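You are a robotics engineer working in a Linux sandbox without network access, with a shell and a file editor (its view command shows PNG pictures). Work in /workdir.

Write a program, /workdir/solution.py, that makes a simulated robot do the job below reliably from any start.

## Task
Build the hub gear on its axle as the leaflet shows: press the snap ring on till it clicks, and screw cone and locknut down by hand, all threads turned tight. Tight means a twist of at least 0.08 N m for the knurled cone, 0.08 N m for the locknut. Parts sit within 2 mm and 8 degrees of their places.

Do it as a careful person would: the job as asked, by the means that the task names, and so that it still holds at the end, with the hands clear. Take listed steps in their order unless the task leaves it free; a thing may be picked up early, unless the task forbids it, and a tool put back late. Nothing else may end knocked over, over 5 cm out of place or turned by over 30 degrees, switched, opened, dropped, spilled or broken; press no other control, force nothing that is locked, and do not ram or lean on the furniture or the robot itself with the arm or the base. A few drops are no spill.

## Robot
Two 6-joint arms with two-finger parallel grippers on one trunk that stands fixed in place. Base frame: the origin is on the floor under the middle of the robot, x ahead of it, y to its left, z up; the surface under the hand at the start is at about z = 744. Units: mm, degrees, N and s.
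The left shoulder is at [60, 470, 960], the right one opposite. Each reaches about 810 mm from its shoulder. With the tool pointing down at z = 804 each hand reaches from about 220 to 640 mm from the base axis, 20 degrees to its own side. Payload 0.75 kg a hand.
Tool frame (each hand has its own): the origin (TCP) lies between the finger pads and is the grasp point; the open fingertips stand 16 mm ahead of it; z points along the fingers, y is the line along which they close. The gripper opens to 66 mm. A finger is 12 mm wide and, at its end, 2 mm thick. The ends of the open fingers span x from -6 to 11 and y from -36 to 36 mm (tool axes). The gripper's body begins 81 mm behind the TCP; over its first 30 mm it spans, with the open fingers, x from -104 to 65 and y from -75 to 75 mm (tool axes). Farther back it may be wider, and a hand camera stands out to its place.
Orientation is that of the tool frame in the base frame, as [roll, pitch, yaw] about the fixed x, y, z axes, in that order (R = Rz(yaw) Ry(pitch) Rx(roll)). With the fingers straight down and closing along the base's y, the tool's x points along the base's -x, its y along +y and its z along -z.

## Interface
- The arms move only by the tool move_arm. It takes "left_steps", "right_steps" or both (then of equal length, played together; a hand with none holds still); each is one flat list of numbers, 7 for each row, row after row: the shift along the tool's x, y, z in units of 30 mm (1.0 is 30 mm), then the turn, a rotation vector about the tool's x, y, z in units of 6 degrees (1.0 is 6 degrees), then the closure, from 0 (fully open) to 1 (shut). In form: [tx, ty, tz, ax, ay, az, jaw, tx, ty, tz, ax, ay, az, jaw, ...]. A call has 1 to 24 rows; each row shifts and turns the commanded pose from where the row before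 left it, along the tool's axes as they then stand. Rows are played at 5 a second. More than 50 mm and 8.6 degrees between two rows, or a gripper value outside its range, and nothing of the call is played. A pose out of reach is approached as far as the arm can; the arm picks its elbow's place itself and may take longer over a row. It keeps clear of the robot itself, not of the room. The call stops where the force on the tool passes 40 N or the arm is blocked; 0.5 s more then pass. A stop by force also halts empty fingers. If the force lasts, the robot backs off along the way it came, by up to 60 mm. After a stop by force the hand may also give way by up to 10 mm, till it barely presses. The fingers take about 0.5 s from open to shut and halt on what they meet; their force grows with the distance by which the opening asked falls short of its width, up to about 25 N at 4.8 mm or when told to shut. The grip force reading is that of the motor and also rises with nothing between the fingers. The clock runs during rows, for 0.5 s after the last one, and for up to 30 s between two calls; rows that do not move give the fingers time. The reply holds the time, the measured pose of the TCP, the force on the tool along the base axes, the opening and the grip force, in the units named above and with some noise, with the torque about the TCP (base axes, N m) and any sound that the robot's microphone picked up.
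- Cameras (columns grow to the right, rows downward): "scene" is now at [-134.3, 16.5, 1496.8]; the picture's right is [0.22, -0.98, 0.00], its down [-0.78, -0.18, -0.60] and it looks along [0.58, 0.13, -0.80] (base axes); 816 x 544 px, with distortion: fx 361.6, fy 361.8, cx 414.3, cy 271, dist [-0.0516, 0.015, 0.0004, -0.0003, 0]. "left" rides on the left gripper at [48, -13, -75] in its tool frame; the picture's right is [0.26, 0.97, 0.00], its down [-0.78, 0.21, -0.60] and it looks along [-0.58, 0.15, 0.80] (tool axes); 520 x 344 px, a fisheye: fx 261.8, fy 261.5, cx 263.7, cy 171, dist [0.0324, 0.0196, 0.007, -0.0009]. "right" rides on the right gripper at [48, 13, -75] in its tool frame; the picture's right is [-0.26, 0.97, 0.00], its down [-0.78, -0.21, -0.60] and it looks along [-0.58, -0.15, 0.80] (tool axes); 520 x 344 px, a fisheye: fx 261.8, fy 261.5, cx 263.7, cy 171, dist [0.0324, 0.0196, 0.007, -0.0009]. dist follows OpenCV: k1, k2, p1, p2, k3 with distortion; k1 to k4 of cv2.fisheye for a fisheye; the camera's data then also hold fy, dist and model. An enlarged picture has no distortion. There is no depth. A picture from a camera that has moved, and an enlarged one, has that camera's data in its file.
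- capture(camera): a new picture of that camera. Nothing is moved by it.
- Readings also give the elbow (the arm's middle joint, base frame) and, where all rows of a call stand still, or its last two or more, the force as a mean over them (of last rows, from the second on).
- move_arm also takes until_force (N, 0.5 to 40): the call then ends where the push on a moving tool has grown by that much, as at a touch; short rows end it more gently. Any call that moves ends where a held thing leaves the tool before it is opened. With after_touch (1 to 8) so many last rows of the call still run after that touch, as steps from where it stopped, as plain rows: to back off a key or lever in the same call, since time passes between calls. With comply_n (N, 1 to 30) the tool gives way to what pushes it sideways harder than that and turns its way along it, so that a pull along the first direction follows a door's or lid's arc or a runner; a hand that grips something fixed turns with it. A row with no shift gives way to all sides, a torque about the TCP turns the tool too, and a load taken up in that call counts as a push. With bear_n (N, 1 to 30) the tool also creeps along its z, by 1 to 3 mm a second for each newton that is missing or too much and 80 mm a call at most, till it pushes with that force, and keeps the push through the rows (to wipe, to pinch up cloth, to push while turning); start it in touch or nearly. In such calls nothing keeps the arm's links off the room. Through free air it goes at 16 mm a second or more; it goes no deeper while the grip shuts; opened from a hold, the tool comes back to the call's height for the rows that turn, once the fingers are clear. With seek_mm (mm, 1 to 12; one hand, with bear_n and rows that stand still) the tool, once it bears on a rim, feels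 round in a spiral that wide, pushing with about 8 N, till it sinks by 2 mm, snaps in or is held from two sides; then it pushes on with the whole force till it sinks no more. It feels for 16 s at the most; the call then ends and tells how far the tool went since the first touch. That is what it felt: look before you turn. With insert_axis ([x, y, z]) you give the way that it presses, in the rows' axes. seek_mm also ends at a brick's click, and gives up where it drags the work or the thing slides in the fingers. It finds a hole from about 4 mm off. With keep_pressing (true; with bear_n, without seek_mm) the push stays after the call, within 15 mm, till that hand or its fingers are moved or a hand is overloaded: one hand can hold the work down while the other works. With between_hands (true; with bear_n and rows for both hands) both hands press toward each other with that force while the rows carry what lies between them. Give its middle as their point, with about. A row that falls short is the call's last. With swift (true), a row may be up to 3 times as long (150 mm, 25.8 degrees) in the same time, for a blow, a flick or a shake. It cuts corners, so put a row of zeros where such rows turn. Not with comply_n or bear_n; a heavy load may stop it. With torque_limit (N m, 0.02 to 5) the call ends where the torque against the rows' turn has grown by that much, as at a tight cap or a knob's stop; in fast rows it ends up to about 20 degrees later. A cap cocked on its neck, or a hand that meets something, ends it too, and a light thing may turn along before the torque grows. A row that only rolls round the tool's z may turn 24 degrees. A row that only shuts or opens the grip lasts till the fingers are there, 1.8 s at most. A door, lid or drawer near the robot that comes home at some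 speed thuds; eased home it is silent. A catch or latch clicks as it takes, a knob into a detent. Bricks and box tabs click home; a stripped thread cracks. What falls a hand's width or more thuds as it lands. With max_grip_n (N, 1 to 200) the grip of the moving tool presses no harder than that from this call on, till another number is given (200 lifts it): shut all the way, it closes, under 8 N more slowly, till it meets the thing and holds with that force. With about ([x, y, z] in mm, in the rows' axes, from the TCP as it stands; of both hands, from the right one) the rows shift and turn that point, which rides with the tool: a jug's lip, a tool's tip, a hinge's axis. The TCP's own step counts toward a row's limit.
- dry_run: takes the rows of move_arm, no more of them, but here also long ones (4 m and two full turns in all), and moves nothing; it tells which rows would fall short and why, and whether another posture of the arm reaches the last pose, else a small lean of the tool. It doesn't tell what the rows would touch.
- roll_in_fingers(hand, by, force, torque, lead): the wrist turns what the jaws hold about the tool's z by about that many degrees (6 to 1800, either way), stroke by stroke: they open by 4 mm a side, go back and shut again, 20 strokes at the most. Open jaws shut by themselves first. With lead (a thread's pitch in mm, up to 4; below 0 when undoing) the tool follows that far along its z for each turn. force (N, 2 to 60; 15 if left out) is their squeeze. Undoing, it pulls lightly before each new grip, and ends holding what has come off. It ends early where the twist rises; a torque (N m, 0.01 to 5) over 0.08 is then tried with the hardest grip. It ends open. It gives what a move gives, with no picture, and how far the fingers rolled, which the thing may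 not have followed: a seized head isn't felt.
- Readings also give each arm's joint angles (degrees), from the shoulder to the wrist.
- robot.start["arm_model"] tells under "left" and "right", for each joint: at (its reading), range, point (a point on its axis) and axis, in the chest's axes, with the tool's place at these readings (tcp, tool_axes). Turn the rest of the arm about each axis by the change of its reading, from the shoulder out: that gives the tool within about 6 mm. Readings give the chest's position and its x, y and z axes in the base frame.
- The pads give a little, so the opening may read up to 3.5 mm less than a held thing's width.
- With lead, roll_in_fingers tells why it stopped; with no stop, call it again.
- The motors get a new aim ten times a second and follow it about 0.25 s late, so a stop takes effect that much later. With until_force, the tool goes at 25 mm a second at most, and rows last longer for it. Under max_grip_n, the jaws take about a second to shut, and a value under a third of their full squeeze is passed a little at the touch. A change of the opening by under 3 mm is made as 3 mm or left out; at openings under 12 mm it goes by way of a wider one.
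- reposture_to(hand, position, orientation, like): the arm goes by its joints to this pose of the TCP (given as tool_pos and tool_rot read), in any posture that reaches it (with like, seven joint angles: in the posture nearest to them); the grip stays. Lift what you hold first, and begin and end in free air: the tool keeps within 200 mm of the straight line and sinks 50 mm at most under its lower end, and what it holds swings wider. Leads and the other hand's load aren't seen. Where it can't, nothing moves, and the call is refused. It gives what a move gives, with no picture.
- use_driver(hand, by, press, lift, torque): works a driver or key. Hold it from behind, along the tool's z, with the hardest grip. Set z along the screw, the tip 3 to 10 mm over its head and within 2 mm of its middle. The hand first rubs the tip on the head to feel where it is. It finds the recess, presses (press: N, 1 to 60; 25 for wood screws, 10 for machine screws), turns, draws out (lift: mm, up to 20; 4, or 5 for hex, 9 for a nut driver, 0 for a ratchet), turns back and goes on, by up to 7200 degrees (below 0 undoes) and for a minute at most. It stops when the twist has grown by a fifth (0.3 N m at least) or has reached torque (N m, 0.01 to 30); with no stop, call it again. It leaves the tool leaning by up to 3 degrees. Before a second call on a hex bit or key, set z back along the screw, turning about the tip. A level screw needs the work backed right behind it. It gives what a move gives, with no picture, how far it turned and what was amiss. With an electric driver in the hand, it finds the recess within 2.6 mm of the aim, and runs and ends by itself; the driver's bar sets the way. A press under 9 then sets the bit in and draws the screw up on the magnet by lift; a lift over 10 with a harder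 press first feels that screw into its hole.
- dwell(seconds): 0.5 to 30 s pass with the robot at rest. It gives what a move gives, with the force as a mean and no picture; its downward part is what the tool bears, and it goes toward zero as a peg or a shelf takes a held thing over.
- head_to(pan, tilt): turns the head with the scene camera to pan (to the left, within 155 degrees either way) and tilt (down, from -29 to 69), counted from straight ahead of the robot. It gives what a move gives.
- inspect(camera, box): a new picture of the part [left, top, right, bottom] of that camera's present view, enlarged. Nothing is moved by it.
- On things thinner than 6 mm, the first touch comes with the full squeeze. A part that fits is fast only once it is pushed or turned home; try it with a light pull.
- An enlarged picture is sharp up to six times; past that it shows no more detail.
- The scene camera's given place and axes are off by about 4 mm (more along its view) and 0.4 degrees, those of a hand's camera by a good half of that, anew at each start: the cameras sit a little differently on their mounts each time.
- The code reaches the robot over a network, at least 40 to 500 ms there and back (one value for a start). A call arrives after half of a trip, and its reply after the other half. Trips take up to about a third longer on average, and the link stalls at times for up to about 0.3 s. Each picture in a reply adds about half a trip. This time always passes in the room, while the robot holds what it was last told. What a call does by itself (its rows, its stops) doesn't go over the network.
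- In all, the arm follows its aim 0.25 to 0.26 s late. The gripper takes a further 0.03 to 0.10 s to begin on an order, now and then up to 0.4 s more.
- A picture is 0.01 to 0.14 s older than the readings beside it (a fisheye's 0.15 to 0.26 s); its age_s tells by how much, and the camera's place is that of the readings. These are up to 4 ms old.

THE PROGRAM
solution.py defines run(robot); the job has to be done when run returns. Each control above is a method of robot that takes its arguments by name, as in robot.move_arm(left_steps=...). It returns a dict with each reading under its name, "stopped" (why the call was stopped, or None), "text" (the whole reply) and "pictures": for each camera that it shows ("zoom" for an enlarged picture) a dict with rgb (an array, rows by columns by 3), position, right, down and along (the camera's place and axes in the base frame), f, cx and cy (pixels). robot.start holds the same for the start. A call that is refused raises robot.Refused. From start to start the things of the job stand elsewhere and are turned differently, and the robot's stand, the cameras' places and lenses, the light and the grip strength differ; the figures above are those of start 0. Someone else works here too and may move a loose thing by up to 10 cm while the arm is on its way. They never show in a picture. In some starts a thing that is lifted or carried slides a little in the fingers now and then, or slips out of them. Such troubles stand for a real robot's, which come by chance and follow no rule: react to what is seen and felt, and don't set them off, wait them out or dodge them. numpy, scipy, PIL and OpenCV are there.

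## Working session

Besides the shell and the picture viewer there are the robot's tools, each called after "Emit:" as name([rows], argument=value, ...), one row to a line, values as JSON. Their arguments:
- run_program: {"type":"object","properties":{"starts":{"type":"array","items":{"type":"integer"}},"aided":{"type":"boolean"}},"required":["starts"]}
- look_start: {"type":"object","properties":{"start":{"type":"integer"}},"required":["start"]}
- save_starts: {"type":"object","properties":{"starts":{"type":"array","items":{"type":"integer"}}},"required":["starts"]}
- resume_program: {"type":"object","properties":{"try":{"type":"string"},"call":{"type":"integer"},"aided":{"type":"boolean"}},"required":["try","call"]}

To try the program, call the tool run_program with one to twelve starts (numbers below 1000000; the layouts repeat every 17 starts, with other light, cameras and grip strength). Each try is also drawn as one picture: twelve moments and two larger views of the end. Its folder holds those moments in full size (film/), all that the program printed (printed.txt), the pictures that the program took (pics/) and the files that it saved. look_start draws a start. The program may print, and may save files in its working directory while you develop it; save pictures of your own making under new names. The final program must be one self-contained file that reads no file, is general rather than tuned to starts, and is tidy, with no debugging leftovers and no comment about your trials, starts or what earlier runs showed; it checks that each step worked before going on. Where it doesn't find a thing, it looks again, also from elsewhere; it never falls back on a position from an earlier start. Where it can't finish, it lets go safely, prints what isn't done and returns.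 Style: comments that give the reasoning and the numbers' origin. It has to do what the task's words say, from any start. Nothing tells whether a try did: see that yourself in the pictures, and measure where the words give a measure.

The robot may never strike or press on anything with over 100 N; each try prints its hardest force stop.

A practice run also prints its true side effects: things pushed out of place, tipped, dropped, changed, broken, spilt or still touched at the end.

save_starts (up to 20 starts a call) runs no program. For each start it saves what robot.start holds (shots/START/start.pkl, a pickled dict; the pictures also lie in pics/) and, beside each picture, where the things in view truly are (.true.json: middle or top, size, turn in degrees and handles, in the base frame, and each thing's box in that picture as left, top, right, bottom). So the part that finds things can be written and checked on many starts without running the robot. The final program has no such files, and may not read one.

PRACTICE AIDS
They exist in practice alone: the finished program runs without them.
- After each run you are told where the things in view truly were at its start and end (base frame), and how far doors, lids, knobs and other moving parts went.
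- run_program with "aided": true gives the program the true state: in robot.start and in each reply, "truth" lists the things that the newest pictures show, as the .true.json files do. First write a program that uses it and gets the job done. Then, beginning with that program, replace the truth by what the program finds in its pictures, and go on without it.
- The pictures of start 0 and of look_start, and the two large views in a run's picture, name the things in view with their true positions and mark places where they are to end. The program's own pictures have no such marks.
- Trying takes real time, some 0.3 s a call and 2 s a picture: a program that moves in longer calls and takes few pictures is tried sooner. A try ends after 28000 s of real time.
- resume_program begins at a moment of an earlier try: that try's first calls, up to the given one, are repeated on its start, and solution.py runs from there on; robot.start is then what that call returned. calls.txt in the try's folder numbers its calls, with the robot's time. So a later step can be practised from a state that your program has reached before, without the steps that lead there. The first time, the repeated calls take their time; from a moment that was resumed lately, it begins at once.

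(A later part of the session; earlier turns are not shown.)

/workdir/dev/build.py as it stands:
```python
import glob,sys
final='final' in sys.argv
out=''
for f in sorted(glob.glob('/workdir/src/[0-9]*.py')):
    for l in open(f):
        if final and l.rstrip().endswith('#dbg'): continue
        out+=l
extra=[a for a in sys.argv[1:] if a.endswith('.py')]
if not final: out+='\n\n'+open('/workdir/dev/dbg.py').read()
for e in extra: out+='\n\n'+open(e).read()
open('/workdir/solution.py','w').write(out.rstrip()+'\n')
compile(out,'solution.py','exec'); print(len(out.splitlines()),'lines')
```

```bash
cd /workdir && cat src/75_planning.py src/80_handling.py
```

```text
# ---------------------------------------------------------------------------------------------
# Choosing which hand takes which part, and how.
# ---------------------------------------------------------------------------------------------

RELAY = 3.0  # the cost of laying a part down on its way, to take it anew


class Seat:
    """Where a part belongs: its pose in the frame of its host (None: the axle), the height over
    that at which it meets something to slide onto, and from how high it may be let go."""

    def __init__(self, host, local, mouth=0.0, drop=0.0):
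        self.host, self.local, self.mouth, self.drop = host, local, mouth, drop
        self.aside = host is not None and bool(local[:2, 3].any())  # on the hub, but beside the axle
        self.costs = self.lifts = None


class Plan:
    def __init__(self, cost, arm, part, grip, tilt, seat=None, turn=0.0, lift=0.0):
        self.cost, self.arm, self.part, self.grip, self.tilt = cost, arm, part, grip, tilt
        self.seat, self.turn, self.lift = seat, turn, lift

    @property
    def hold(self):
        return grip_pose(self.part.kind, self.grip, self.tilt)

    @property
    def tool(self):
        return self.part.T @ self.hold


class Planner(Cell):
    def seat_pose(self, seat):
        return (self.bench.axle if seat.host is None else seat.host.T) @ seat.local

    def rate_seat(self, part, seat):
        lifts = np.linspace(0, seat.drop, math.ceil(seat.drop / 1.5) + 1)
        seat.costs, seat.lifts = self.bench.grip_costs(self.arms, part, self.seat_pose(seat), seat.mouth + RUN_UP,
                                                       lifts, 3, 2.5 if seat.mouth else 1)
        if part.kind is PAWL_KIND:
            seat.costs[:, 6:10] = seat.costs[:, [0, 1, 0, 1]]  # the sloping grips have squared up by then
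            if seat.mouth:
                seat.costs[:, 2:] = np.inf
        return seat.costs.min()

    def match(self, part, costs, seat):
        """The best way to take a part, whose grips have these costs, straight to a seat."""
        kind, best = part.kind, Plan(np.inf, None, part, None, None)
        for turn in range(0, 360, kind.turn):
            shift = round(turn / 360 * len(kind.grips))
            total = costs + np.roll(seat.costs, -shift, 1)
            a, g, t = np.unravel_index(total.argmin(), total.shape)
            if total[a, g, t] < best.cost:
                best = Plan(total[a, g, t], self.arms[a], part, kind.grips[g], TILTS[t], seat, turn,
                            seat.lifts[(g + shift) % len(kind.grips), t])
        return best

    def stopovers(self, part, arms, toppled=False):
        """A few roomy places on the mat that these arms reach well, as seats. A toppled part may
        also be laid on its side there, to face a way from which it can be stood up, or be stood
        up not quite: it rights itself from half of the lean at which it would fall."""
        def badness(spot):
            return 40 / min(spot[1], 30) + sum(max(norm((spot[0] - SHOULDERS[a.side])[:2]) - 470, 0) / 40 for a in arms)

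        kind, chosen = part.kind, []
        for point, _ in sorted(self.bench.free_spots(part), key=badness):
            if len(chosen) < 3 + 2 * toppled and all(norm(point - other) > 30 + 20 * toppled for other in chosen):
                chosen.append(point)
        attitudes = [rot_z(yaw) for yaw in range(0, kind.turn, 30 if kind is PAWL_KIND else 60)]
        if toppled and kind is PAWL_KIND:
            attitudes += [R @ rot([lean, 0, 0]) for R in attitudes for lean in (-10, 10)]
        attitudes += [rot_z(yaw) @ R for R in kind.falls if toppled and R is not ON_HEAD for yaw in range(0, 360, 45)]
        # To turn the driver over, the hand leans so far that it has to let go 10 mm over the mat.
        places = [settled(kind, R, point, point[2] + 10 * (kind is DRIVER and R[2, 2] < 0.9))
                  for point in chosen for R in attitudes]
        seats = [Seat(None, inverse(self.bench.axle) @ place, drop=2.0) for place in places]
        return [seat for seat in seats if self.rate_seat(part, seat) < np.inf]

    def relay(self, part, costs, seat):
        """The first move of the easiest way to a seat over up to three stopovers, with the cost of all of it."""
        ends = [self.arms[c.min((1, 2)).argmin()] for c in (costs, seat.costs)]
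        stops, onward = self.stopovers(part, ends, lean_of(part.T) > 45), copy(seat)
        for _ in range(3):
            rests = [self.match(part, stop.costs, onward).cost for stop in stops]
            onward.costs = np.min([seat.costs] + [stop.costs + rest for stop, rest in zip(stops, rests)], 0)
        firsts = [self.match(part, costs, stop) for stop in stops]
        ways = [(first.cost + rest, first) for first, rest in zip(firsts, rests)]
        return min([(np.inf, None)] + ways, key=lambda way: way[0])

    def make_room(self, part):
        """The move that takes away a neighbour which keeps the hands from a part, or None."""
        others = [p for p in self.bench.known(part) if not p.built]
        for other in sorted(others, key=lambda p: norm((p.T - part.T)[:3, 3]) - p.kind.radius)[:4]:
            place, other.T = other.T, None
            helps = self.bench.grip_costs(self.arms, part, part.T)[0].min() < np.inf
            other.T = place
            costs = self.bench.grip_costs(self.arms, other, place)[0]
            if helps and costs.min() < np.inf:
                stops = self.stopovers(other, [self.arms[costs.min((1, 2)).argmin()]])
                plans = [self.match(other, costs, stop) for stop in stops]
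                if plans:
                    return min(plans, key=lambda plan: plan.cost)
        return None

    def choose(self, parts, seats):
        """The next move: the easiest one of the best pairing of parts and seats. Where no one grip
        suits both ends, the move goes to a stopover on the mat."""
        picks = {part: self.bench.grip_costs(self.arms, part, part.T)[0] for part in parts}
        plans = {(part, seat): self.match(part, picks[part], seat) for part in parts for seat in seats}

        def cost(pair):
            # A part that lies on the hub is in the way of the others, so it goes first.
            urgent = pair[0].T[2, 3] > TABLE + 25
            return min(plans[pair].cost, picks[pair[0]].min() + pair[1].costs.min() + RELAY, 100) - 50 * urgent

        pairings = [list(zip(order, others)) for order in permutations(parts) for others in permutations(seats)]
        part, seat = min(min(pairings, key=lambda pairs: sum(map(cost, pairs))), key=cost)
        best = plans[part, seat]
        print('  choose', part.kind.name, f'direct {best.cost:.1f} pick {picks[part].min():.1f} seat {seat.costs.min():.1f} lean {lean_of(part.T):.0f}')  #dbg
        if picks[part].min() == np.inf:
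            best = self.make_room(part) or best
        elif picks[part].min() + seat.costs.min() + RELAY < best.cost:
            total, first = self.relay(part, picks[part], seat)
            best = first if total < best.cost else best
        if best.cost == np.inf:
            self.forget(part, f"no hand can take the {part.kind.name} to its place")
        return best


# ---------------------------------------------------------------------------------------------
# Picking parts up and putting them in their places. Each arm keeps an error of its own of some
# tenths of a mm, so the hand that does a job measures both the part and the place with its camera.
# ---------------------------------------------------------------------------------------------

class Fitter(Planner):
    def sight(self, arm, part, T, margin):
        """A close-up of a part at T, with what may hide it."""
        kind = part.kind
        middle = kind.middle(T)
        view = arm.look(middle, math.hypot(kind.radius, kind.height / 2) + margin)
        if view is None:
            raise Trouble(f"the {kind.name} is out of the camera's view")
        hiders = self.bench.hiders(view, middle, kind.radius, self.bench.family(part))
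        return view, hiders + ([arm.fingers(0.1)] if part is arm.part else arm.hiders(0.8))

    def see_loose(self, arm, part):
        kind, floor = part.kind, self.bench.axle[2, 3]
        view, hiders = self.sight(arm, part, part.T, 14)
        standing = lean_of(part.T) < 30 and part.T[2, 3] < floor + 16
        if standing:
            T = locate(view, kind, part.T[:3, 3], self.bench.axle, hiders, 8, 3)
            prior = spread(3, 0.2 if kind in SLIM else 3, 6, 0.7 + lean_of(T) / 10)
            T = by_lugs(view, kind, refine([(view, hiders)], kind.shape, T, prior, reaches=(6, 4, 3, 2)).T, hiders)
        else:
            T = lock_on(view, kind.shape, twists(kind, part.T, 4), 2, hiders, spread(1, 1.5, 3, 0.7))
        score = agreement(view, kind.shape, T, hiders)
        if kind is PIN and lean_of(T) > 75:
            score, T = lying_pin([(view, hiders)], kind.middle(part.T), [kind.middle(part.T)[2] - kind.radius], 12)
            T = T if T[:3, 2] @ part.T[:3, 2] > 0 else T @ pose([0, 0, kind.height], ON_HEAD)
        elif score < 0.62:
            _, merit, other = locate_fallen([(view, hiders)], kind, kind.middle(part.T), [kind.lowest(part.T)], 10,
                                            lambda T: lean_of(T) > 15 or not (standing and kind in SLIM))
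            T, score = (other, merit) if merit > score + 0.05 else (T, score)
        show('far ' + kind.name, view, [(kind.shape, T, hiders)], f'{score:.2f}')  #dbg
        print(f'    loose {kind.name} score {score:.2f} lean {lean_of(T):.0f}', pose_step(T, part.T)[:3], T[:3, 3])  #dbg
        dump('loose', arm, view, kind, T, hiders, self.bench.axle[2, 3])  #dbg
        if score < 0.42:
            self.forget(part, f"the {kind.name} is not where it was")
        part.T = T

    def see_held(self, arm, needed=True):
        """Measure how the part lies in the fingers; it may have slid. To lay it on the mat, that
        need not succeed."""
        view, hiders = self.sight(arm, arm.part, arm.tool @ arm.held, 6)
        kind, expected = arm.part.kind, arm.tool @ arm.held  # the look has brought fresh readings
        if arm.width < 3:
            raise Trouble(f"the {kind.name} has slipped out of the hand")
        T = lock_on(view, kind.shape, twists(kind, expected, 3), 1.5, hiders, spread(1, 1.2, 4, 0.6))
        # The flat ends of a pawl tend to square up to the pads.
        pads, line, ends = apply(arm.tool, PADS), arm.tool[:3, 1], expected[:3, 0]
        starts = [expected] + [turned(expected, np.cross(ends, line) / (ends @ line) / DEG, pads)] * bool(
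            kind is PAWL_KIND and 0.8 < abs(ends @ line) < 0.995)
        # Between the pads it can sink and swing about the line along which they close.
        swung = [turned(guess, angle * line, pads)
                 for start in starts for guess in twists(kind, start, 8, 1.2) for angle in (0, -5, 5, -10, 10)]
        rivals = [lock_on(view, kind.shape, [shifted(guess, -sunk * UP) for guess in swung], 2.5, hiders,
                          spread(1.5, 2.5, 4, 1.2)) for sunk in (0, 3, 6, 9)]
        T = likeliest(view, kind.shape, T, rivals, hiders)
        score = agreement(view, kind.shape, T, hiders)
        show('held ' + kind.name, view, [(kind.shape, T, hiders)], f'{score:.2f}')  #dbg
        print(f'    held {kind.name} score {score:.2f} w {arm.width}', pose_step(inverse(arm.tool) @ T, arm.held))  #dbg
        dump('held', arm, view, kind, T, hiders, expected[2, 3])  #dbg
        if score > 0.3:
            arm.held = inverse(arm.tool) @ T
        elif needed:
            raise Trouble(f"the {kind.name} does not lie in the hand as it should")

    def see_stand(self, arm):
        axle = self.bench.axle
        view = arm.look(apply(axle, [[x, y, 0] for x, y in rectangle(32, 32)] + [[0, 0, AXLE_TOP]]), 4)
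        if view is None:
            return axle
        hiders = [(p.kind.shape, p.T, 0.7) for p in self.bench.known() if p.built] + arm.hiders(1.5)
        T = lock_on(view, AXLE, [axle], 4, hiders, spread(1, 0.22, 0.3, 0.6))
        show('stand', view, [(AXLE, T, hiders)], f'{agreement(view, AXLE, T, hiders):.2f}')  #dbg
        print(f'    stand {agreement(view, AXLE, T, hiders):.2f} n {len(matches(view, AXLE, T, hiders)[0])}', pose_step(T, axle))  #dbg
        return T if agreement(view, AXLE, T, hiders) > 0.45 else axle

    def see_built(self, arm, part, turns=True):
        """Measure a part that sits on the axle, with all that it bears: it has some play there and
        may have turned. A far turn is believed only if it fits clearly better, and none at all
        without `turns`."""
        kind, shape = part.kind, Shape()
        for member in self.bench.family(part):
            shape.add(member.kind.shape, inverse(part.T) @ member.T)
        view, hiders = self.sight(arm, part, part.T, 4)
        expected = pose(self.seat_pose(part.seat)[:3, 3], rot_z(yaw_of(part.T)))
        prior = spread(1, 0.3, 3 if turns else 0.1, 0.5)
        T, other = (lock_on(view, shape, twists(kind, expected, span, step), 3, hiders, prior, expected)
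                    for span, step in ((8 * turns, 1), (90 * turns, 1.3)))
        if evidence(view, shape, other, hiders) > evidence(view, shape, T, hiders) + 20:
            T = other
        score = agreement(view, shape, T, hiders)  #dbg
        dump('built', arm, view, kind, T, hiders, expected[2, 3])  #dbg
        show('built ' + kind.name, view, [(shape, T, hiders)], f'{score:.2f}')  #dbg
        print(f'    built {kind.name} score {score:.2f}', pose_step(T, self.seat_pose(part.seat)))  #dbg
        self.bench.move(part, T)
        return T

    def see_host(self, arm, seat):
        if not seat.mouth:
            return self.bench.axle
        if seat.host is None:
            return self.see_stand(arm)
        # A held ball ring hides all that would show how the gear ring is turned.
        return self.see_built(arm, seat.host, arm.part.kind is not BALL_RING)

    def see_over(self, arm, part, T, span, twist=9):
        """The pose of a part that is expected at T or up to a span higher, or None if it is not seen."""
        kind = part.kind
        view, hiders = self.sight(arm, part, shifted(T, span / 2 * UP), 3 + span / 2)
        guesses = [shifted(guess, z * UP) for guess in twists(kind, T, twist) for z in np.arange(0, span + 1, 2)]
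        seen = lock_on(view, kind.shape, guesses, 3, hiders, spread(0.7, 2, 4, 3), T)
        score = agreement(view, kind.shape, seen, hiders)
        show('check ' + kind.name, view, [(kind.shape, seen, hiders)], f'{score:.2f}')  #dbg
        print(f'    check {kind.name} score {score:.2f}', pose_step(seen, T))  #dbg
        dump('check', arm, view, kind, seen, hiders, T[2, 3])  #dbg
        # Seen from above, an empty hole looks somewhat like a pin's end.
        return seen if score > (0.62 if kind is PIN else 0.45) else None

    def way_in(self, arm, goal, width):
        """The line along which the hand, with what it holds, best comes down to a pose."""
        lines, costs = zip(*arm.slants(goal))
        steps = np.array([[height * line for height in (7, 14, RUN_UP)] for line in lines])
        clear = self.bench.clearance(apply(goal, arm.outline(width)) + steps[:, :, None]).min(1)
        return lines[np.argmin(costs + 6 / np.clip(clear, 0.1, 6))]

    def hover(self, plan):
        """Go over a part with the fingers as far out of the camera's way as there is room for."""
        kind = plan.part.kind
        T = shifted(plan.tool, max(RUN_UP, kind.height - kind.tip + 20) * UP)
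        widths = np.linspace(OPENING, opening_for(plan.grip.width), 8)
        self.take(plan.arm)
        self.travel(plan.arm, T, max(widths, key=lambda w: min(self.bench.clearance(apply(T, hand_points(w))), 7)))

    def grasp(self, plan):
        """Come down over a part with open fingers and shut them on it. For a part that lies flat on
        the mat, they go on till they touch that."""
        arm, part, width = plan.arm, plan.part, plan.grip.width
        grounded = apply(plan.tool, hand_points(width))[:, 2].min() < self.bench.axle[2, 3] + 0.5
        # Of sloping fingers, the upper one would pass over the part if they stayed high.
        low = grounded or plan.grip.slope != 0
        allowed = 2.5 if grounded else 0.3 if low else min(1.8, (part.kind.height - part.kind.tip) / 3)
        for leniency in (1, 1, 1.3, 1.6):
            arm.opening = opening_for(width)
            arm.approach(plan.tool, PADS, self.way_in(arm, plan.tool, arm.opening), 1.5 * low)
            miss = apply(arm.tool, PADS) - apply(plan.tool, PADS)
            print('    shut: miss', miss, 'grounded' * bool(grounded))  #dbg
            if norm(miss[:2]) < 2 * leniency and -3 * leniency < miss[2] < allowed * leniency:
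                arm.send([], 0, rest=1)
                break
            arm.go([arm.q] + arm.line(shifted(plan.tool, RUN_UP * UP), arm.tool, 6))
        print(f'    shut: width {arm.width} of {width}')  #dbg
        # The pads give, so the opening reads about 1 mm less than the part is wide.
        if abs(arm.width + 1 - width) > 2:
            arm.go([arm.q], opening_for(width), rest=3)
            arm.rise(30)
            raise Trouble(f"the fingers did not get hold of the {part.kind.name}")
        arm.held = inverse(arm.tool) @ part.T
        arm.held[1, 3] -= apply(arm.held, [*plan.grip.point, part.kind.tip])[1]

    def pick(self, plan):
        """Take a loose part. The close look may call for another grip, and that for another look.
        Returns the plan as it was carried out, or None if the part lies so otherwise that it fails."""
        part, kind = plan.part, plan.part.kind
        for firmness in (1, 2, 4, 8):
            self.hover(plan)
            before, tool = plan, plan.tool
            self.see_loose(plan.arm, part)
            # A round part's yaw is arbitrary, so the grips are compared by where they put the hand.
            turn = unlikeness(part.T @ grip_poses(kind), tool)
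            other = np.array([0.6 * (arm is not plan.arm) + np.minimum(25 * turn, 0.6) for arm in self.arms])
            plan = self.match(part, self.bench.grip_costs(self.arms, part, part.T)[0] + firmness * other, plan.seat)
            if plan.cost > before.cost + 4 + firmness:
                return None
            change = pose_step(plan.tool, tool)
            if plan.arm is before.arm and norm(change[3:]) < 25 and norm(change[:3]) < 10:
                break
        else:
            return None
        print(f'  pick {kind.name} {plan.arm.side} cost {plan.cost:.1f} b {plan.grip.bearing:.0f} tilt {plan.tilt} turn {plan.turn} lift {plan.lift:.1f} slope {plan.grip.slope}')  #dbg
        self.grasp(plan)
        plan.arm.part, part.T = part, None
        plan.arm.rise(25, rest=2)
        self.see_held(plan.arm)
        plan.grip = kind.grips[kind.grips.index(plan.grip) % 2] if plan.grip.slope else plan.grip
        return plan

    def aim(self, plan, host=None):
        """The tool pose that has the held part in its seat. One that has tipped far in the fingers
        can only be set down on the mat, as it hangs."""
        kind, seat, askew = plan.part.kind, plan.seat, plan.hold @ plan.arm.held
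        T = (self.seat_pose(seat) if host is None else host @ seat.local) @ pose(rotation=rot_z(plan.turn))
        if lean_of(askew) > 14 and seat.mouth:
            raise Trouble(f"the {kind.name} has tipped in the fingers")
        spun = T @ pose(rotation=rot_z(yaw_of(askew)))
        if not seat.mouth:
            T = settled(kind, (T @ askew if lean_of(askew) > 14 else spun)[:3, :3], kind.middle(T), kind.lowest(T))
        elif kind.turn < 10:
            T = spun
        return T @ inverse(plan.arm.held)

    def sink(self, arm, goal, point, lag, beyond):
        """Go straight down to a pose, aiming so far beyond it. The soft arm pushes with about 1.3 N for
        each mm that it falls behind, so it gives up at a lag. Returns by how much it misses the pose."""
        miss = apply(arm.tool, point) - apply(goal, point)
        height = miss[2]
        trace = []  #dbg
        while True:
            trace.append((height, miss[2] - height))  #dbg
            step = min(lag - max(miss[2] - height, 0), max(miss[2] + 0.3, height + beyond), 4.5)
            if step < 1:
                print('    sink', *[f'{h:.0f}:{l:.1f}' for h, l in trace], miss[:2])  #dbg
                return miss
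            arm.shift(-step * UP)
            height, miss = height - step, apply(arm.tool, point) - apply(goal, point)

    def insert(self, plan):
        """Bring the held part into its seat; where it lands on the rim, look again and try again.
        Returns the pose of the seat."""
        arm, seat, name = plan.arm, plan.seat, plan.part.kind.name
        lift = plan.lift * bool(seat.mouth)  # on the mat, the fingers may as well touch
        # Parts that go beside the axle first come down a little farther from it.
        away = 4 * unit((self.seat_pose(seat) - self.bench.axle)[:3, 3] * [1, 1, 0]) * seat.aside
        self.travel(arm, shifted(self.aim(plan), (seat.mouth + RUN_UP) * UP + away))
        # If two tries at the place as it is seen miss, the next ones go round it.
        offsets = [0 * UP] * 2 + [polar(r, 144 * k + 40 * r) for r in (0.8, 1.5) for k in range(5)]
        for attempt, offset in enumerate(offsets):
            self.see_held(arm, seat.mouth > 0)
            host = self.see_host(arm, seat)
            goal, point, leeway = self.aim(plan, host), arm.held[:3, 3], attempt / 8
            entry = shifted(goal, max(seat.mouth, lift + 1) * UP)
            off = arm.approach(shifted(entry, offset), point, self.way_in(arm, entry, arm.width), 1.0)
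            # Far off, a push would only bear on the rim and shove the host about. And a part that is to
            # be let go over the mouth is not pushed at all, for the fingers would slide on the host.
            hanging = lift > seat.mouth - 2.9 and (apply(arm.tool, point) - apply(goal, point))[2] < lift + 1.5
            lag = 0 if seat.mouth and (hanging or off > 1.4 + leeway) else 4.5 + attempt // 4 * 1.5
            # The clutch has to centre the gear ring, which has play on the axle, so it is always pushed.
            beyond = 2.5 if plan.part.kind is CLUTCH or not (lift or seat.aside) else 0
            miss = self.sink(arm, shifted(goal, lift * UP), point, lag, beyond)
            print(f'    attempt {attempt}: above {miss[2]:.1f} lift {lift:.1f} mouth {seat.mouth:.0f}')  #dbg
            if not seat.mouth and miss[2] < 3 + plan.lift + attempt:
                return host @ seat.local
            # A part that is let go before it has entered has to hang right over its place.
            guided = miss[2] + lift < seat.mouth - 2.2
            if seat.mouth and miss[2] < 1.6 + leeway and (guided or norm(miss[:2]) < 0.8 + leeway):
                # If it has met a rim, it may have been pushed up through the fingers instead.
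                self.see_held(arm)
                if (arm.tool @ arm.held)[2, 3] < apply(arm.tool, point)[2] + 1.5:
                    return host @ seat.local
            arm.go([arm.q] + arm.line(shifted(goal, (seat.mouth + RUN_UP) * UP), arm.tool, 6), rest=2)
        raise Trouble(f"the {name} does not go into its place")

    def let_go(self, arm, width):
        """Take the push off, open a little and rise."""
        arm.go([arm.q], rest=0)
        arm.send([], opening_for(width, 3), rest=1)
        arm.part = None
        arm.rise(30, rest=2)

    def sits(self, T, place):
        """The tolerance is 2 mm; sideways, the play of the part's host adds to it, and nothing can sit
        too low. A part that leans by more than the pictures' error has caught on a rim."""
        return norm((T - place)[:2, 3]) < 2.6 and -3 < (T - place)[2, 3] < 1.9 and lean_of(T) < 3.6

    def put(self, plan):
        """Set the held part down and see whether it sits. One that does not stays a loose part."""
        arm, part, seat = plan.arm, plan.part, plan.seat
        place = self.insert(plan)
        T = arm.tool @ arm.held
        if seat.mouth:
            part.T = pose(place[:3, 3], rot_z(yaw_of(T)))
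        else:
            R = rot_z(yaw_of(T)) if lean_of(T) < 18 else T[:3, :3]
            part.T = settled(part.kind, R, part.kind.middle(T), self.bench.axle[2, 3])
        self.let_go(arm, plan.grip.width)
        if not seat.mouth:
            return
        low = shifted(part.T, -2 * UP)
        for again in range(2):
            arm = again and self.visit(part.kind.middle(part.T), 140, [arm.camera[:3, 3]]) or arm
            seen = self.see_over(arm, part, low, min(seat.mouth, 8) + 2)
            if seen is not None and seat.aside:
                part.T = seen
                place = self.see_built(arm, seat.host) @ seat.local  # the push may have turned the host
            if seen is not None and self.sits(seen, place):
                part.T, part.seat = pose(place[:3, 3], rot_z(yaw_of(seen))), seat
                return
        print('NOT SEATED', part.kind.name)  #dbg
        part.T = seen
        if seen is None:
            raise Trouble(f"the {part.kind.name} is not seen in its place")
```

```bash
cd /workdir && cat src/90_job.py src/85_fastening.py
```

```text
# ---------------------------------------------------------------------------------------------
# The job, in the leaflet's order.
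# ---------------------------------------------------------------------------------------------

class Job(Fastener):
    @property
    def faults(self):
        """What can go wrong. A ValueError comes of reckoning with a pose that no arm reaches."""
        return Trouble, self.robot.Refused, ValueError

    def top(self, kind):
        return [p for p in self.bench.parts if p.kind is kind and p.built][-1]

    def on_axle(self, height, mouth=AXLE_TOP, drop=2.0):
        """A seat around the axle, turned as the leaflet draws it."""
        return [Seat(None, pose([0, 0, height], rot_z(-90)), mouth - height, drop)]

    def on(self, kind, point, mouth, drop, yaws=(0,)):
        """Seats at a point of a built part, repeated at these angles about its axis."""
        return [Seat(self.top(kind), pose(rotation=rot_z(yaw)) @ pose(point), mouth, drop) for yaw in yaws]

    def steps(self):
        """Each kind of part with its seats; heights were measured on the kit."""
        yield CAGE, self.on_axle(29, 53, 4)
        yield CARRIER, self.on_axle(35, SUN_TOP)
        yield PIN, self.on(CARRIER, [0, PIN_CIRCLE, 3], 7, 3, (0, 120, 240))
        yield PLANET, self.on(CARRIER, [0, PIN_CIRCLE, 10], 13, 4, (0, 120, 240))
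        yield GEAR_RING, self.on_axle(45)
        yield PAWL_KIND, self.on(GEAR_RING, [0, POCKET_RADIUS, 17], 5, 1, (0, 180))
        yield CLUTCH, self.on_axle(62)
        yield BALL_RING, self.on(GEAR_RING, [0, 0, 17], 13, 2)
        yield CAGE, self.on(BALL_RING, [0, 0, 16], 5, 3)
        yield DRIVER, self.on_axle(76)
        yield DUST_RING, self.on(DRIVER, [0, 0, 12], 10, 2)
        yield SPROCKET, self.on(DRIVER, [0, 0, 15], 7, 2)
        # The last three come to rest short of their places: on the catch, and on the thread's start.
        yield SNAP_RING, self.on(DRIVER, [0, 0, 20], 2.2, 1.5)
        yield CONE, self.on_axle(104)
        yield NUT, self.on_axle(113, drop=0)

    def ease(self, part, seat):
        """The hand can hardly reach over the axle into the carrier's far hole, so the carrier is
        turned by a third, which leaves it standing as before."""
        host, start = seat.host, seat.host.T
        yaws, costs = [self.due_yaw(host) + third for third in (-120, 120)], []
        for yaw in yaws:
            self.bench.move(host, pose(start[:3, 3], rot_z(yaw)))
            costs.append(self.rate_seat(part, seat))
        self.bench.move(host, start)
        self.turn(host, yaws[np.argmin(costs)])
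        self.rate_seat(part, seat)

    def fill(self, kind, seats):
        """Get one more part into one of these free seats, or a step nearer to it."""
        parts = [p for p in self.bench.known() if p.kind is kind and not p.built]
        if not parts:
            raise Trouble(f"no {kind.name} is to be seen")
        for part, seat in product(parts, seats):
            if self.sits(part.T, self.seat_pose(seat)):
                part.seat = seat
                return
        costs = [self.rate_seat(parts[0], seat) for seat in seats]
        if kind in (PIN, PLANET) and min(costs) > 5:
            self.ease(parts[0], seats[np.argmin(costs)])
        plan = self.pick(self.choose(parts, seats))
        if plan is not None:
            self.put(plan)

    def lay_down(self, arm):
        """Put what the hand holds on a free place of the mat, as level as the hand can hold it there."""
        part = arm.part
        turn = unlikeness(grip_poses(part.kind), inverse(arm.held))
        costs = np.array([np.where((other is arm) & (turn < 0.5), 60 * turn, np.inf) for other in self.arms])
        plans = [self.match(part, costs, seat) for seat in self.stopovers(part, [arm], bool(part.kind.falls))]
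        plans = sorted((plan for plan in plans if plan.cost < np.inf), key=lambda plan: plan.cost)
        if not plans:
            raise Trouble(f"there is no place to lay the {part.kind.name} down")
        self.put(plans[0])

    def caught(self, arm):
        """Whether a hand is fast on the axle: its part has jammed there, or has slipped out so that
        the fingers have shut on the axle itself."""
        pads = apply(inverse(self.bench.axle) @ arm.tool, PADS)
        narrow = arm.width < min(grip.width for grip in arm.part.kind.grips) - 4
        return norm(pads[:2]) < 12 and pads[2] < AXLE_TOP and (narrow or "force" in arm.stop)

    def free_hands(self):
        for arm in self.arms:
            arm.send([], rest=2)
            if arm.part is not None and self.caught(arm):
                arm.part = None
            if arm.part is not None and arm.width > 3:
                self.lay_down(arm)
            if arm.part is None and arm.opening == 0:
                self.let_go(arm, arm.width)
            arm.part = None
            self.travel(arm, self.raised(arm, arm.wanted))
            arm.jump(self.raised(arm, arm.wanted, CRUISE + 20))
            self.park(arm)

    def finish(self, part):
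        """What is left to do when the last part of a step is in its seat."""
        if part.kind in (PLANET, PAWL_KIND):
            self.turn(part.seat.host, self.due_yaw(part.seat.host))
        elif part.kind is SNAP_RING:
            self.press_home(part)
        elif part.kind in THREADS:
            self.screw_down(part)

    def build(self, kind, seats):
        """One step of the leaflet. After any trouble, the hands are freed and the bench is looked over."""
        troubles = 0  # in a row
        for arm in self.arms:
            arm.heard = ""
        for _ in range(14 + 6 * len(seats)):
            try:
                if troubles:
                    self.free_hands()
                    self.survey()
                free = [seat for seat in seats if all(p.seat is not seat for p in self.bench.parts)]
                if not free:
                    return self.finish(self.top(kind))
                self.fill(kind, free)
                troubles = 0
                checkpoint(self.robot, self, f'{sum(p.built for p in self.bench.parts):02d}_{self.robot.n}')  #dbg
            except self.faults as trouble:
                print(f"Trouble: {trouble}.")
                checkpoint(self.robot, self, f't_{self.robot.n}')  #dbg
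                troubles += 1
                if troubles == 8:
                    break
                if time.time() - BEGAN > 5400: print('Not done: out of real time'); raise SystemError  #dbg
        raise Trouble(f"the {kind.name} could not be fitted")


def run(robot):
    robot = Counted(robot)  #dbg
    job = Job(robot)
    try:
        job.start()
        checkpoint(robot, job, '00')  #dbg
        for kind, seats in job.steps():
            job.build(kind, seats)
        print("Done: the hub is built, the snap ring has clicked, and cone and locknut are tight.")
    except job.faults as trouble:
        print(f"Not done: {trouble}, so this and all later steps of the leaflet are left.")
    except Exception:  #dbg
        import traceback; print('Not done: crash'); print(traceback.format_exc()); return  #dbg
    try:
        job.free_hands()
    except job.faults as trouble:
        print(f"Not done: the hands are not back at rest, since {trouble}.")
# ---------------------------------------------------------------------------------------------
# Turning, pressing and screwing parts that sit on the axle.
# ---------------------------------------------------------------------------------------------

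PITCH = 1.0
THREADS = {CONE: 98.0, NUT: 107.0}  # the heights at which they come to bear
# The twist is read from the wrist's motor, whose friction adds up to 0.1 N m; 0.08 are asked for.
TIGHT = 0.19


class Fastener(Fitter):
    def stroke(self, plan, angle, push=0.0):
        """Swing the gripped part about its axis and let go. With a push it is on a thread, and goes
        in steps. Tells whether it came tight: the twist has to last over three further small steps,
        which add 0.1 N m, or to be twice as high."""
        arm, start, axis = plan.arm, plan.arm.tool, plan.part.T[:3, 3]
        done, strained = 0.0, 0
        twists = []  #dbg
        while 0 < strained < 4 or not strained and done < abs(angle) - 1:
            step = 5 if strained else min(abs(angle) - done, 15 if push else 360)
            angles = np.sign(angle) * np.linspace(done, done + step, math.ceil(step / 7.6) + 1)[1:]
            feed = bool(push) * PITCH / 360 * UP
            path = [arm.readings_for(shifted(turned(start, a * UP, axis), a * feed)) for a in angles]
            arm.send([arm.lead(arm.bearing_down(q, PADS, push)) for q in path], rest=0 if push else 1)
            done, strained = done + step, (strained + 1 + (arm.twist > 2 * TIGHT)) * (push and arm.twist > TIGHT)
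            twists.append(arm.twist)  #dbg
        print('    twists', *np.round(twists, 2), 'w', arm.width, arm.heard, (apply(arm.tool, PADS) - apply(start, PADS)))  #dbg
        turn = wrap(yaw_of(arm.tool @ arm.held) - yaw_of(plan.part.T))
        self.bench.move(plan.part, plan.part.T @ pose(rotation=rot_z(turn)))
        self.let_go(arm, plan.grip.width)
        return strained >= 4

    def plan_stroke(self, part, angle, lift=0):
        """The grip for the longest easy stroke, up to an angle, on a part that sits on the axle."""
        kind = part.kind
        costs = worst = self.bench.grip_costs(self.arms, part, part.T, RUN_UP, (lift,), gap=4, care=0.5)[0]
        rolls = np.array([joints(arm.side, part.T @ grip_poses(kind))[..., 5] for arm in self.arms])
        step, best = math.copysign(360 / len(kind.grips), angle), None
        for k in range(1, math.ceil(angle / step - 0.01) + 1):
            worst = np.maximum(worst, np.roll(costs, -k * int(np.sign(angle)), 1))
            # The wrist stays well off its stop at half a turn, which would feel like a tight thread.
            worst = np.where(np.abs(rolls - k * step) < 152, worst, np.inf)
            a, g, t = np.unravel_index(worst.argmin(), worst.shape)
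            if best and worst[a, g, t] > costs.min() + 1.5:
                break
            best = Plan(worst[a, g, t], self.arms[a], part, kind.grips[g], TILTS[t], turn=step * min(k, angle / step))
        if best.cost == np.inf:
            raise Trouble(f"no hand can reach the {kind.name}")
        print(f'  stroke {kind.name} {best.arm.side} by {best.turn:.0f} tilt {best.tilt} cost {best.cost:.1f}')  #dbg
        return best

    def due_yaw(self, part):
        """The nearest yaw at which a built part stands as the leaflet draws it."""
        return yaw_of(part.T) - wrap(yaw_of(part.T) - yaw_of(self.seat_pose(part.seat)), part.kind.turn)

    def turn(self, part, yaw):
        """Turn a part that sits on the axle to a yaw."""
        for _ in range(6):
            if abs(wrap(yaw - yaw_of(part.T))) < 3.5:
                return
            plan = self.plan_stroke(part, wrap(yaw - yaw_of(part.T)))
            self.hover(plan)
            self.see_built(plan.arm, part)
            self.grasp(plan)
            self.stroke(plan, plan.turn)
            self.see_built(plan.arm, part)

    def see_on_axle(self, arm, part, low, twist=9):
        """Measure a part that is expected up to 6 mm over a pose. If it is not seen from another
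        side either, it has come off and must be searched for."""
        seen = self.see_over(arm, part, low, 6, twist)
        if seen is None:
            other = self.visit(low[:3, 3], 140, [arm.camera[:3, 3]]) or arm
            if self.see_over(other, part, low, 6, twist) is None:
                part.T = part.seat = None
            raise Trouble(f"the {part.kind.name} is not seen on the axle")
        return seen

    def clicked(self):
        return any(sound in arm.heard for arm in self.arms for sound in ("snap", "click"))

    def press_home(self, ring):
        """Push the snap ring down with both fingertips till it clicks; that takes about 21 N."""
        plan = self.plan_stroke(ring, 6, lift=4)
        arm, T = plan.arm, self.seat_pose(ring.seat)
        for _ in range(3):
            if self.clicked():
                return
            self.hover(plan)
            seen = self.see_on_axle(arm, ring, shifted(T, -2 * UP))
            # The lower corners of the fingertips go on the wire's crest, clear of the driver's wall.
            corners, R = PADS + [np.clip(plan.tilt / 2, -5, 5), 0, 0], plan.tool[:3, :3]
            goal = pose(seen[:3, 3] + (SNAP_RING.height + 0.2) * UP - R @ corners, R)
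            arm.opening = 37
            arm.approach(goal, corners, self.way_in(arm, goal, arm.opening))
            touch = arm.q
            for force in range(4, 33, 4):
                arm.send([arm.lead(arm.bearing_down(touch, corners, force))], rest=2)
                print('    press', force, apply(arm.tool, corners) - apply(goal, corners), arm.reply[arm.side + '_ft_force'], arm.heard)  #dbg
                if self.clicked():
                    break
            arm.go([arm.q])
            arm.rise(30)
        if not self.clicked():
            raise Trouble("the snap ring does not click")

    def see_on_thread(self, arm, part):
        """Measure how far down a threaded part is. Returns how far it has still to go."""
        home = self.bench.axle[2, 3] + THREADS[part.kind]
        low = pose([*self.bench.axle[:2, 3], max(home - 1, part.T[2, 3] - 3)], part.T[:3, :3])
        seen = self.see_on_axle(arm, part, low, 30)
        part.T = pose(seen[:3, 3], rot_z(yaw_of(seen)))
        return seen[2, 3] - home

    def screw_down(self, part):
        """Run a threaded part down clockwise, stroke by stroke, till it is tight at its height. That
        is measured to about 0.5 mm; if it seems higher, the part has to be tight for a second grip too."""
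        kind, turns, tight = part.kind, 0.0, False
        while turns < 16:
            plan = self.plan_stroke(part, -300)
            self.hover(plan)
            self.see_on_thread(plan.arm, part)
            left = part.T[2, 3] - self.bench.axle[2, 3] - THREADS[kind]  #dbg
            self.grasp(plan)
            before, tight = tight, self.stroke(plan, plan.turn, push=2.0)
            turns -= plan.turn / 360
            print(f'    left {left:.1f} turns {turns:.1f} tight {tight}')  #dbg
            if tight and self.see_on_thread(plan.arm, part) < (1.8 if before else 0.7):
                return
        raise Trouble(f"the {kind.name} does not come tight")
```

```bash
cd /workdir && cp -r src src_bak_062 && python3 dev/build.py final && cp solution.py final_062.py && awk 'length>120' solution.py | wc -l && wc -l solution.py && python3 dev/build.py && tail -5 solution.py
```

```text
2452 lines
0
2452 solution.py
2592 lines
            if k.shape is s: return k.name
        return ('fingers',arm.width+1.3*(arm.part is not None))
    with open('fits.pkl','ab') as f:
        pickle.dump(dict(tag=tag,png=cv2.imencode('.png',view.rgb.astype(np.uint8))[1],side=arm.side,camera=view.camera,f=view.f,centre=view.centre,kind=kind.name,T=T,hiders=[(nm(s),P,g) for s,P,g in hiders],truez=truez,tool=arm.tool,width=arm.width),f)
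BEGAN=time.time()
```

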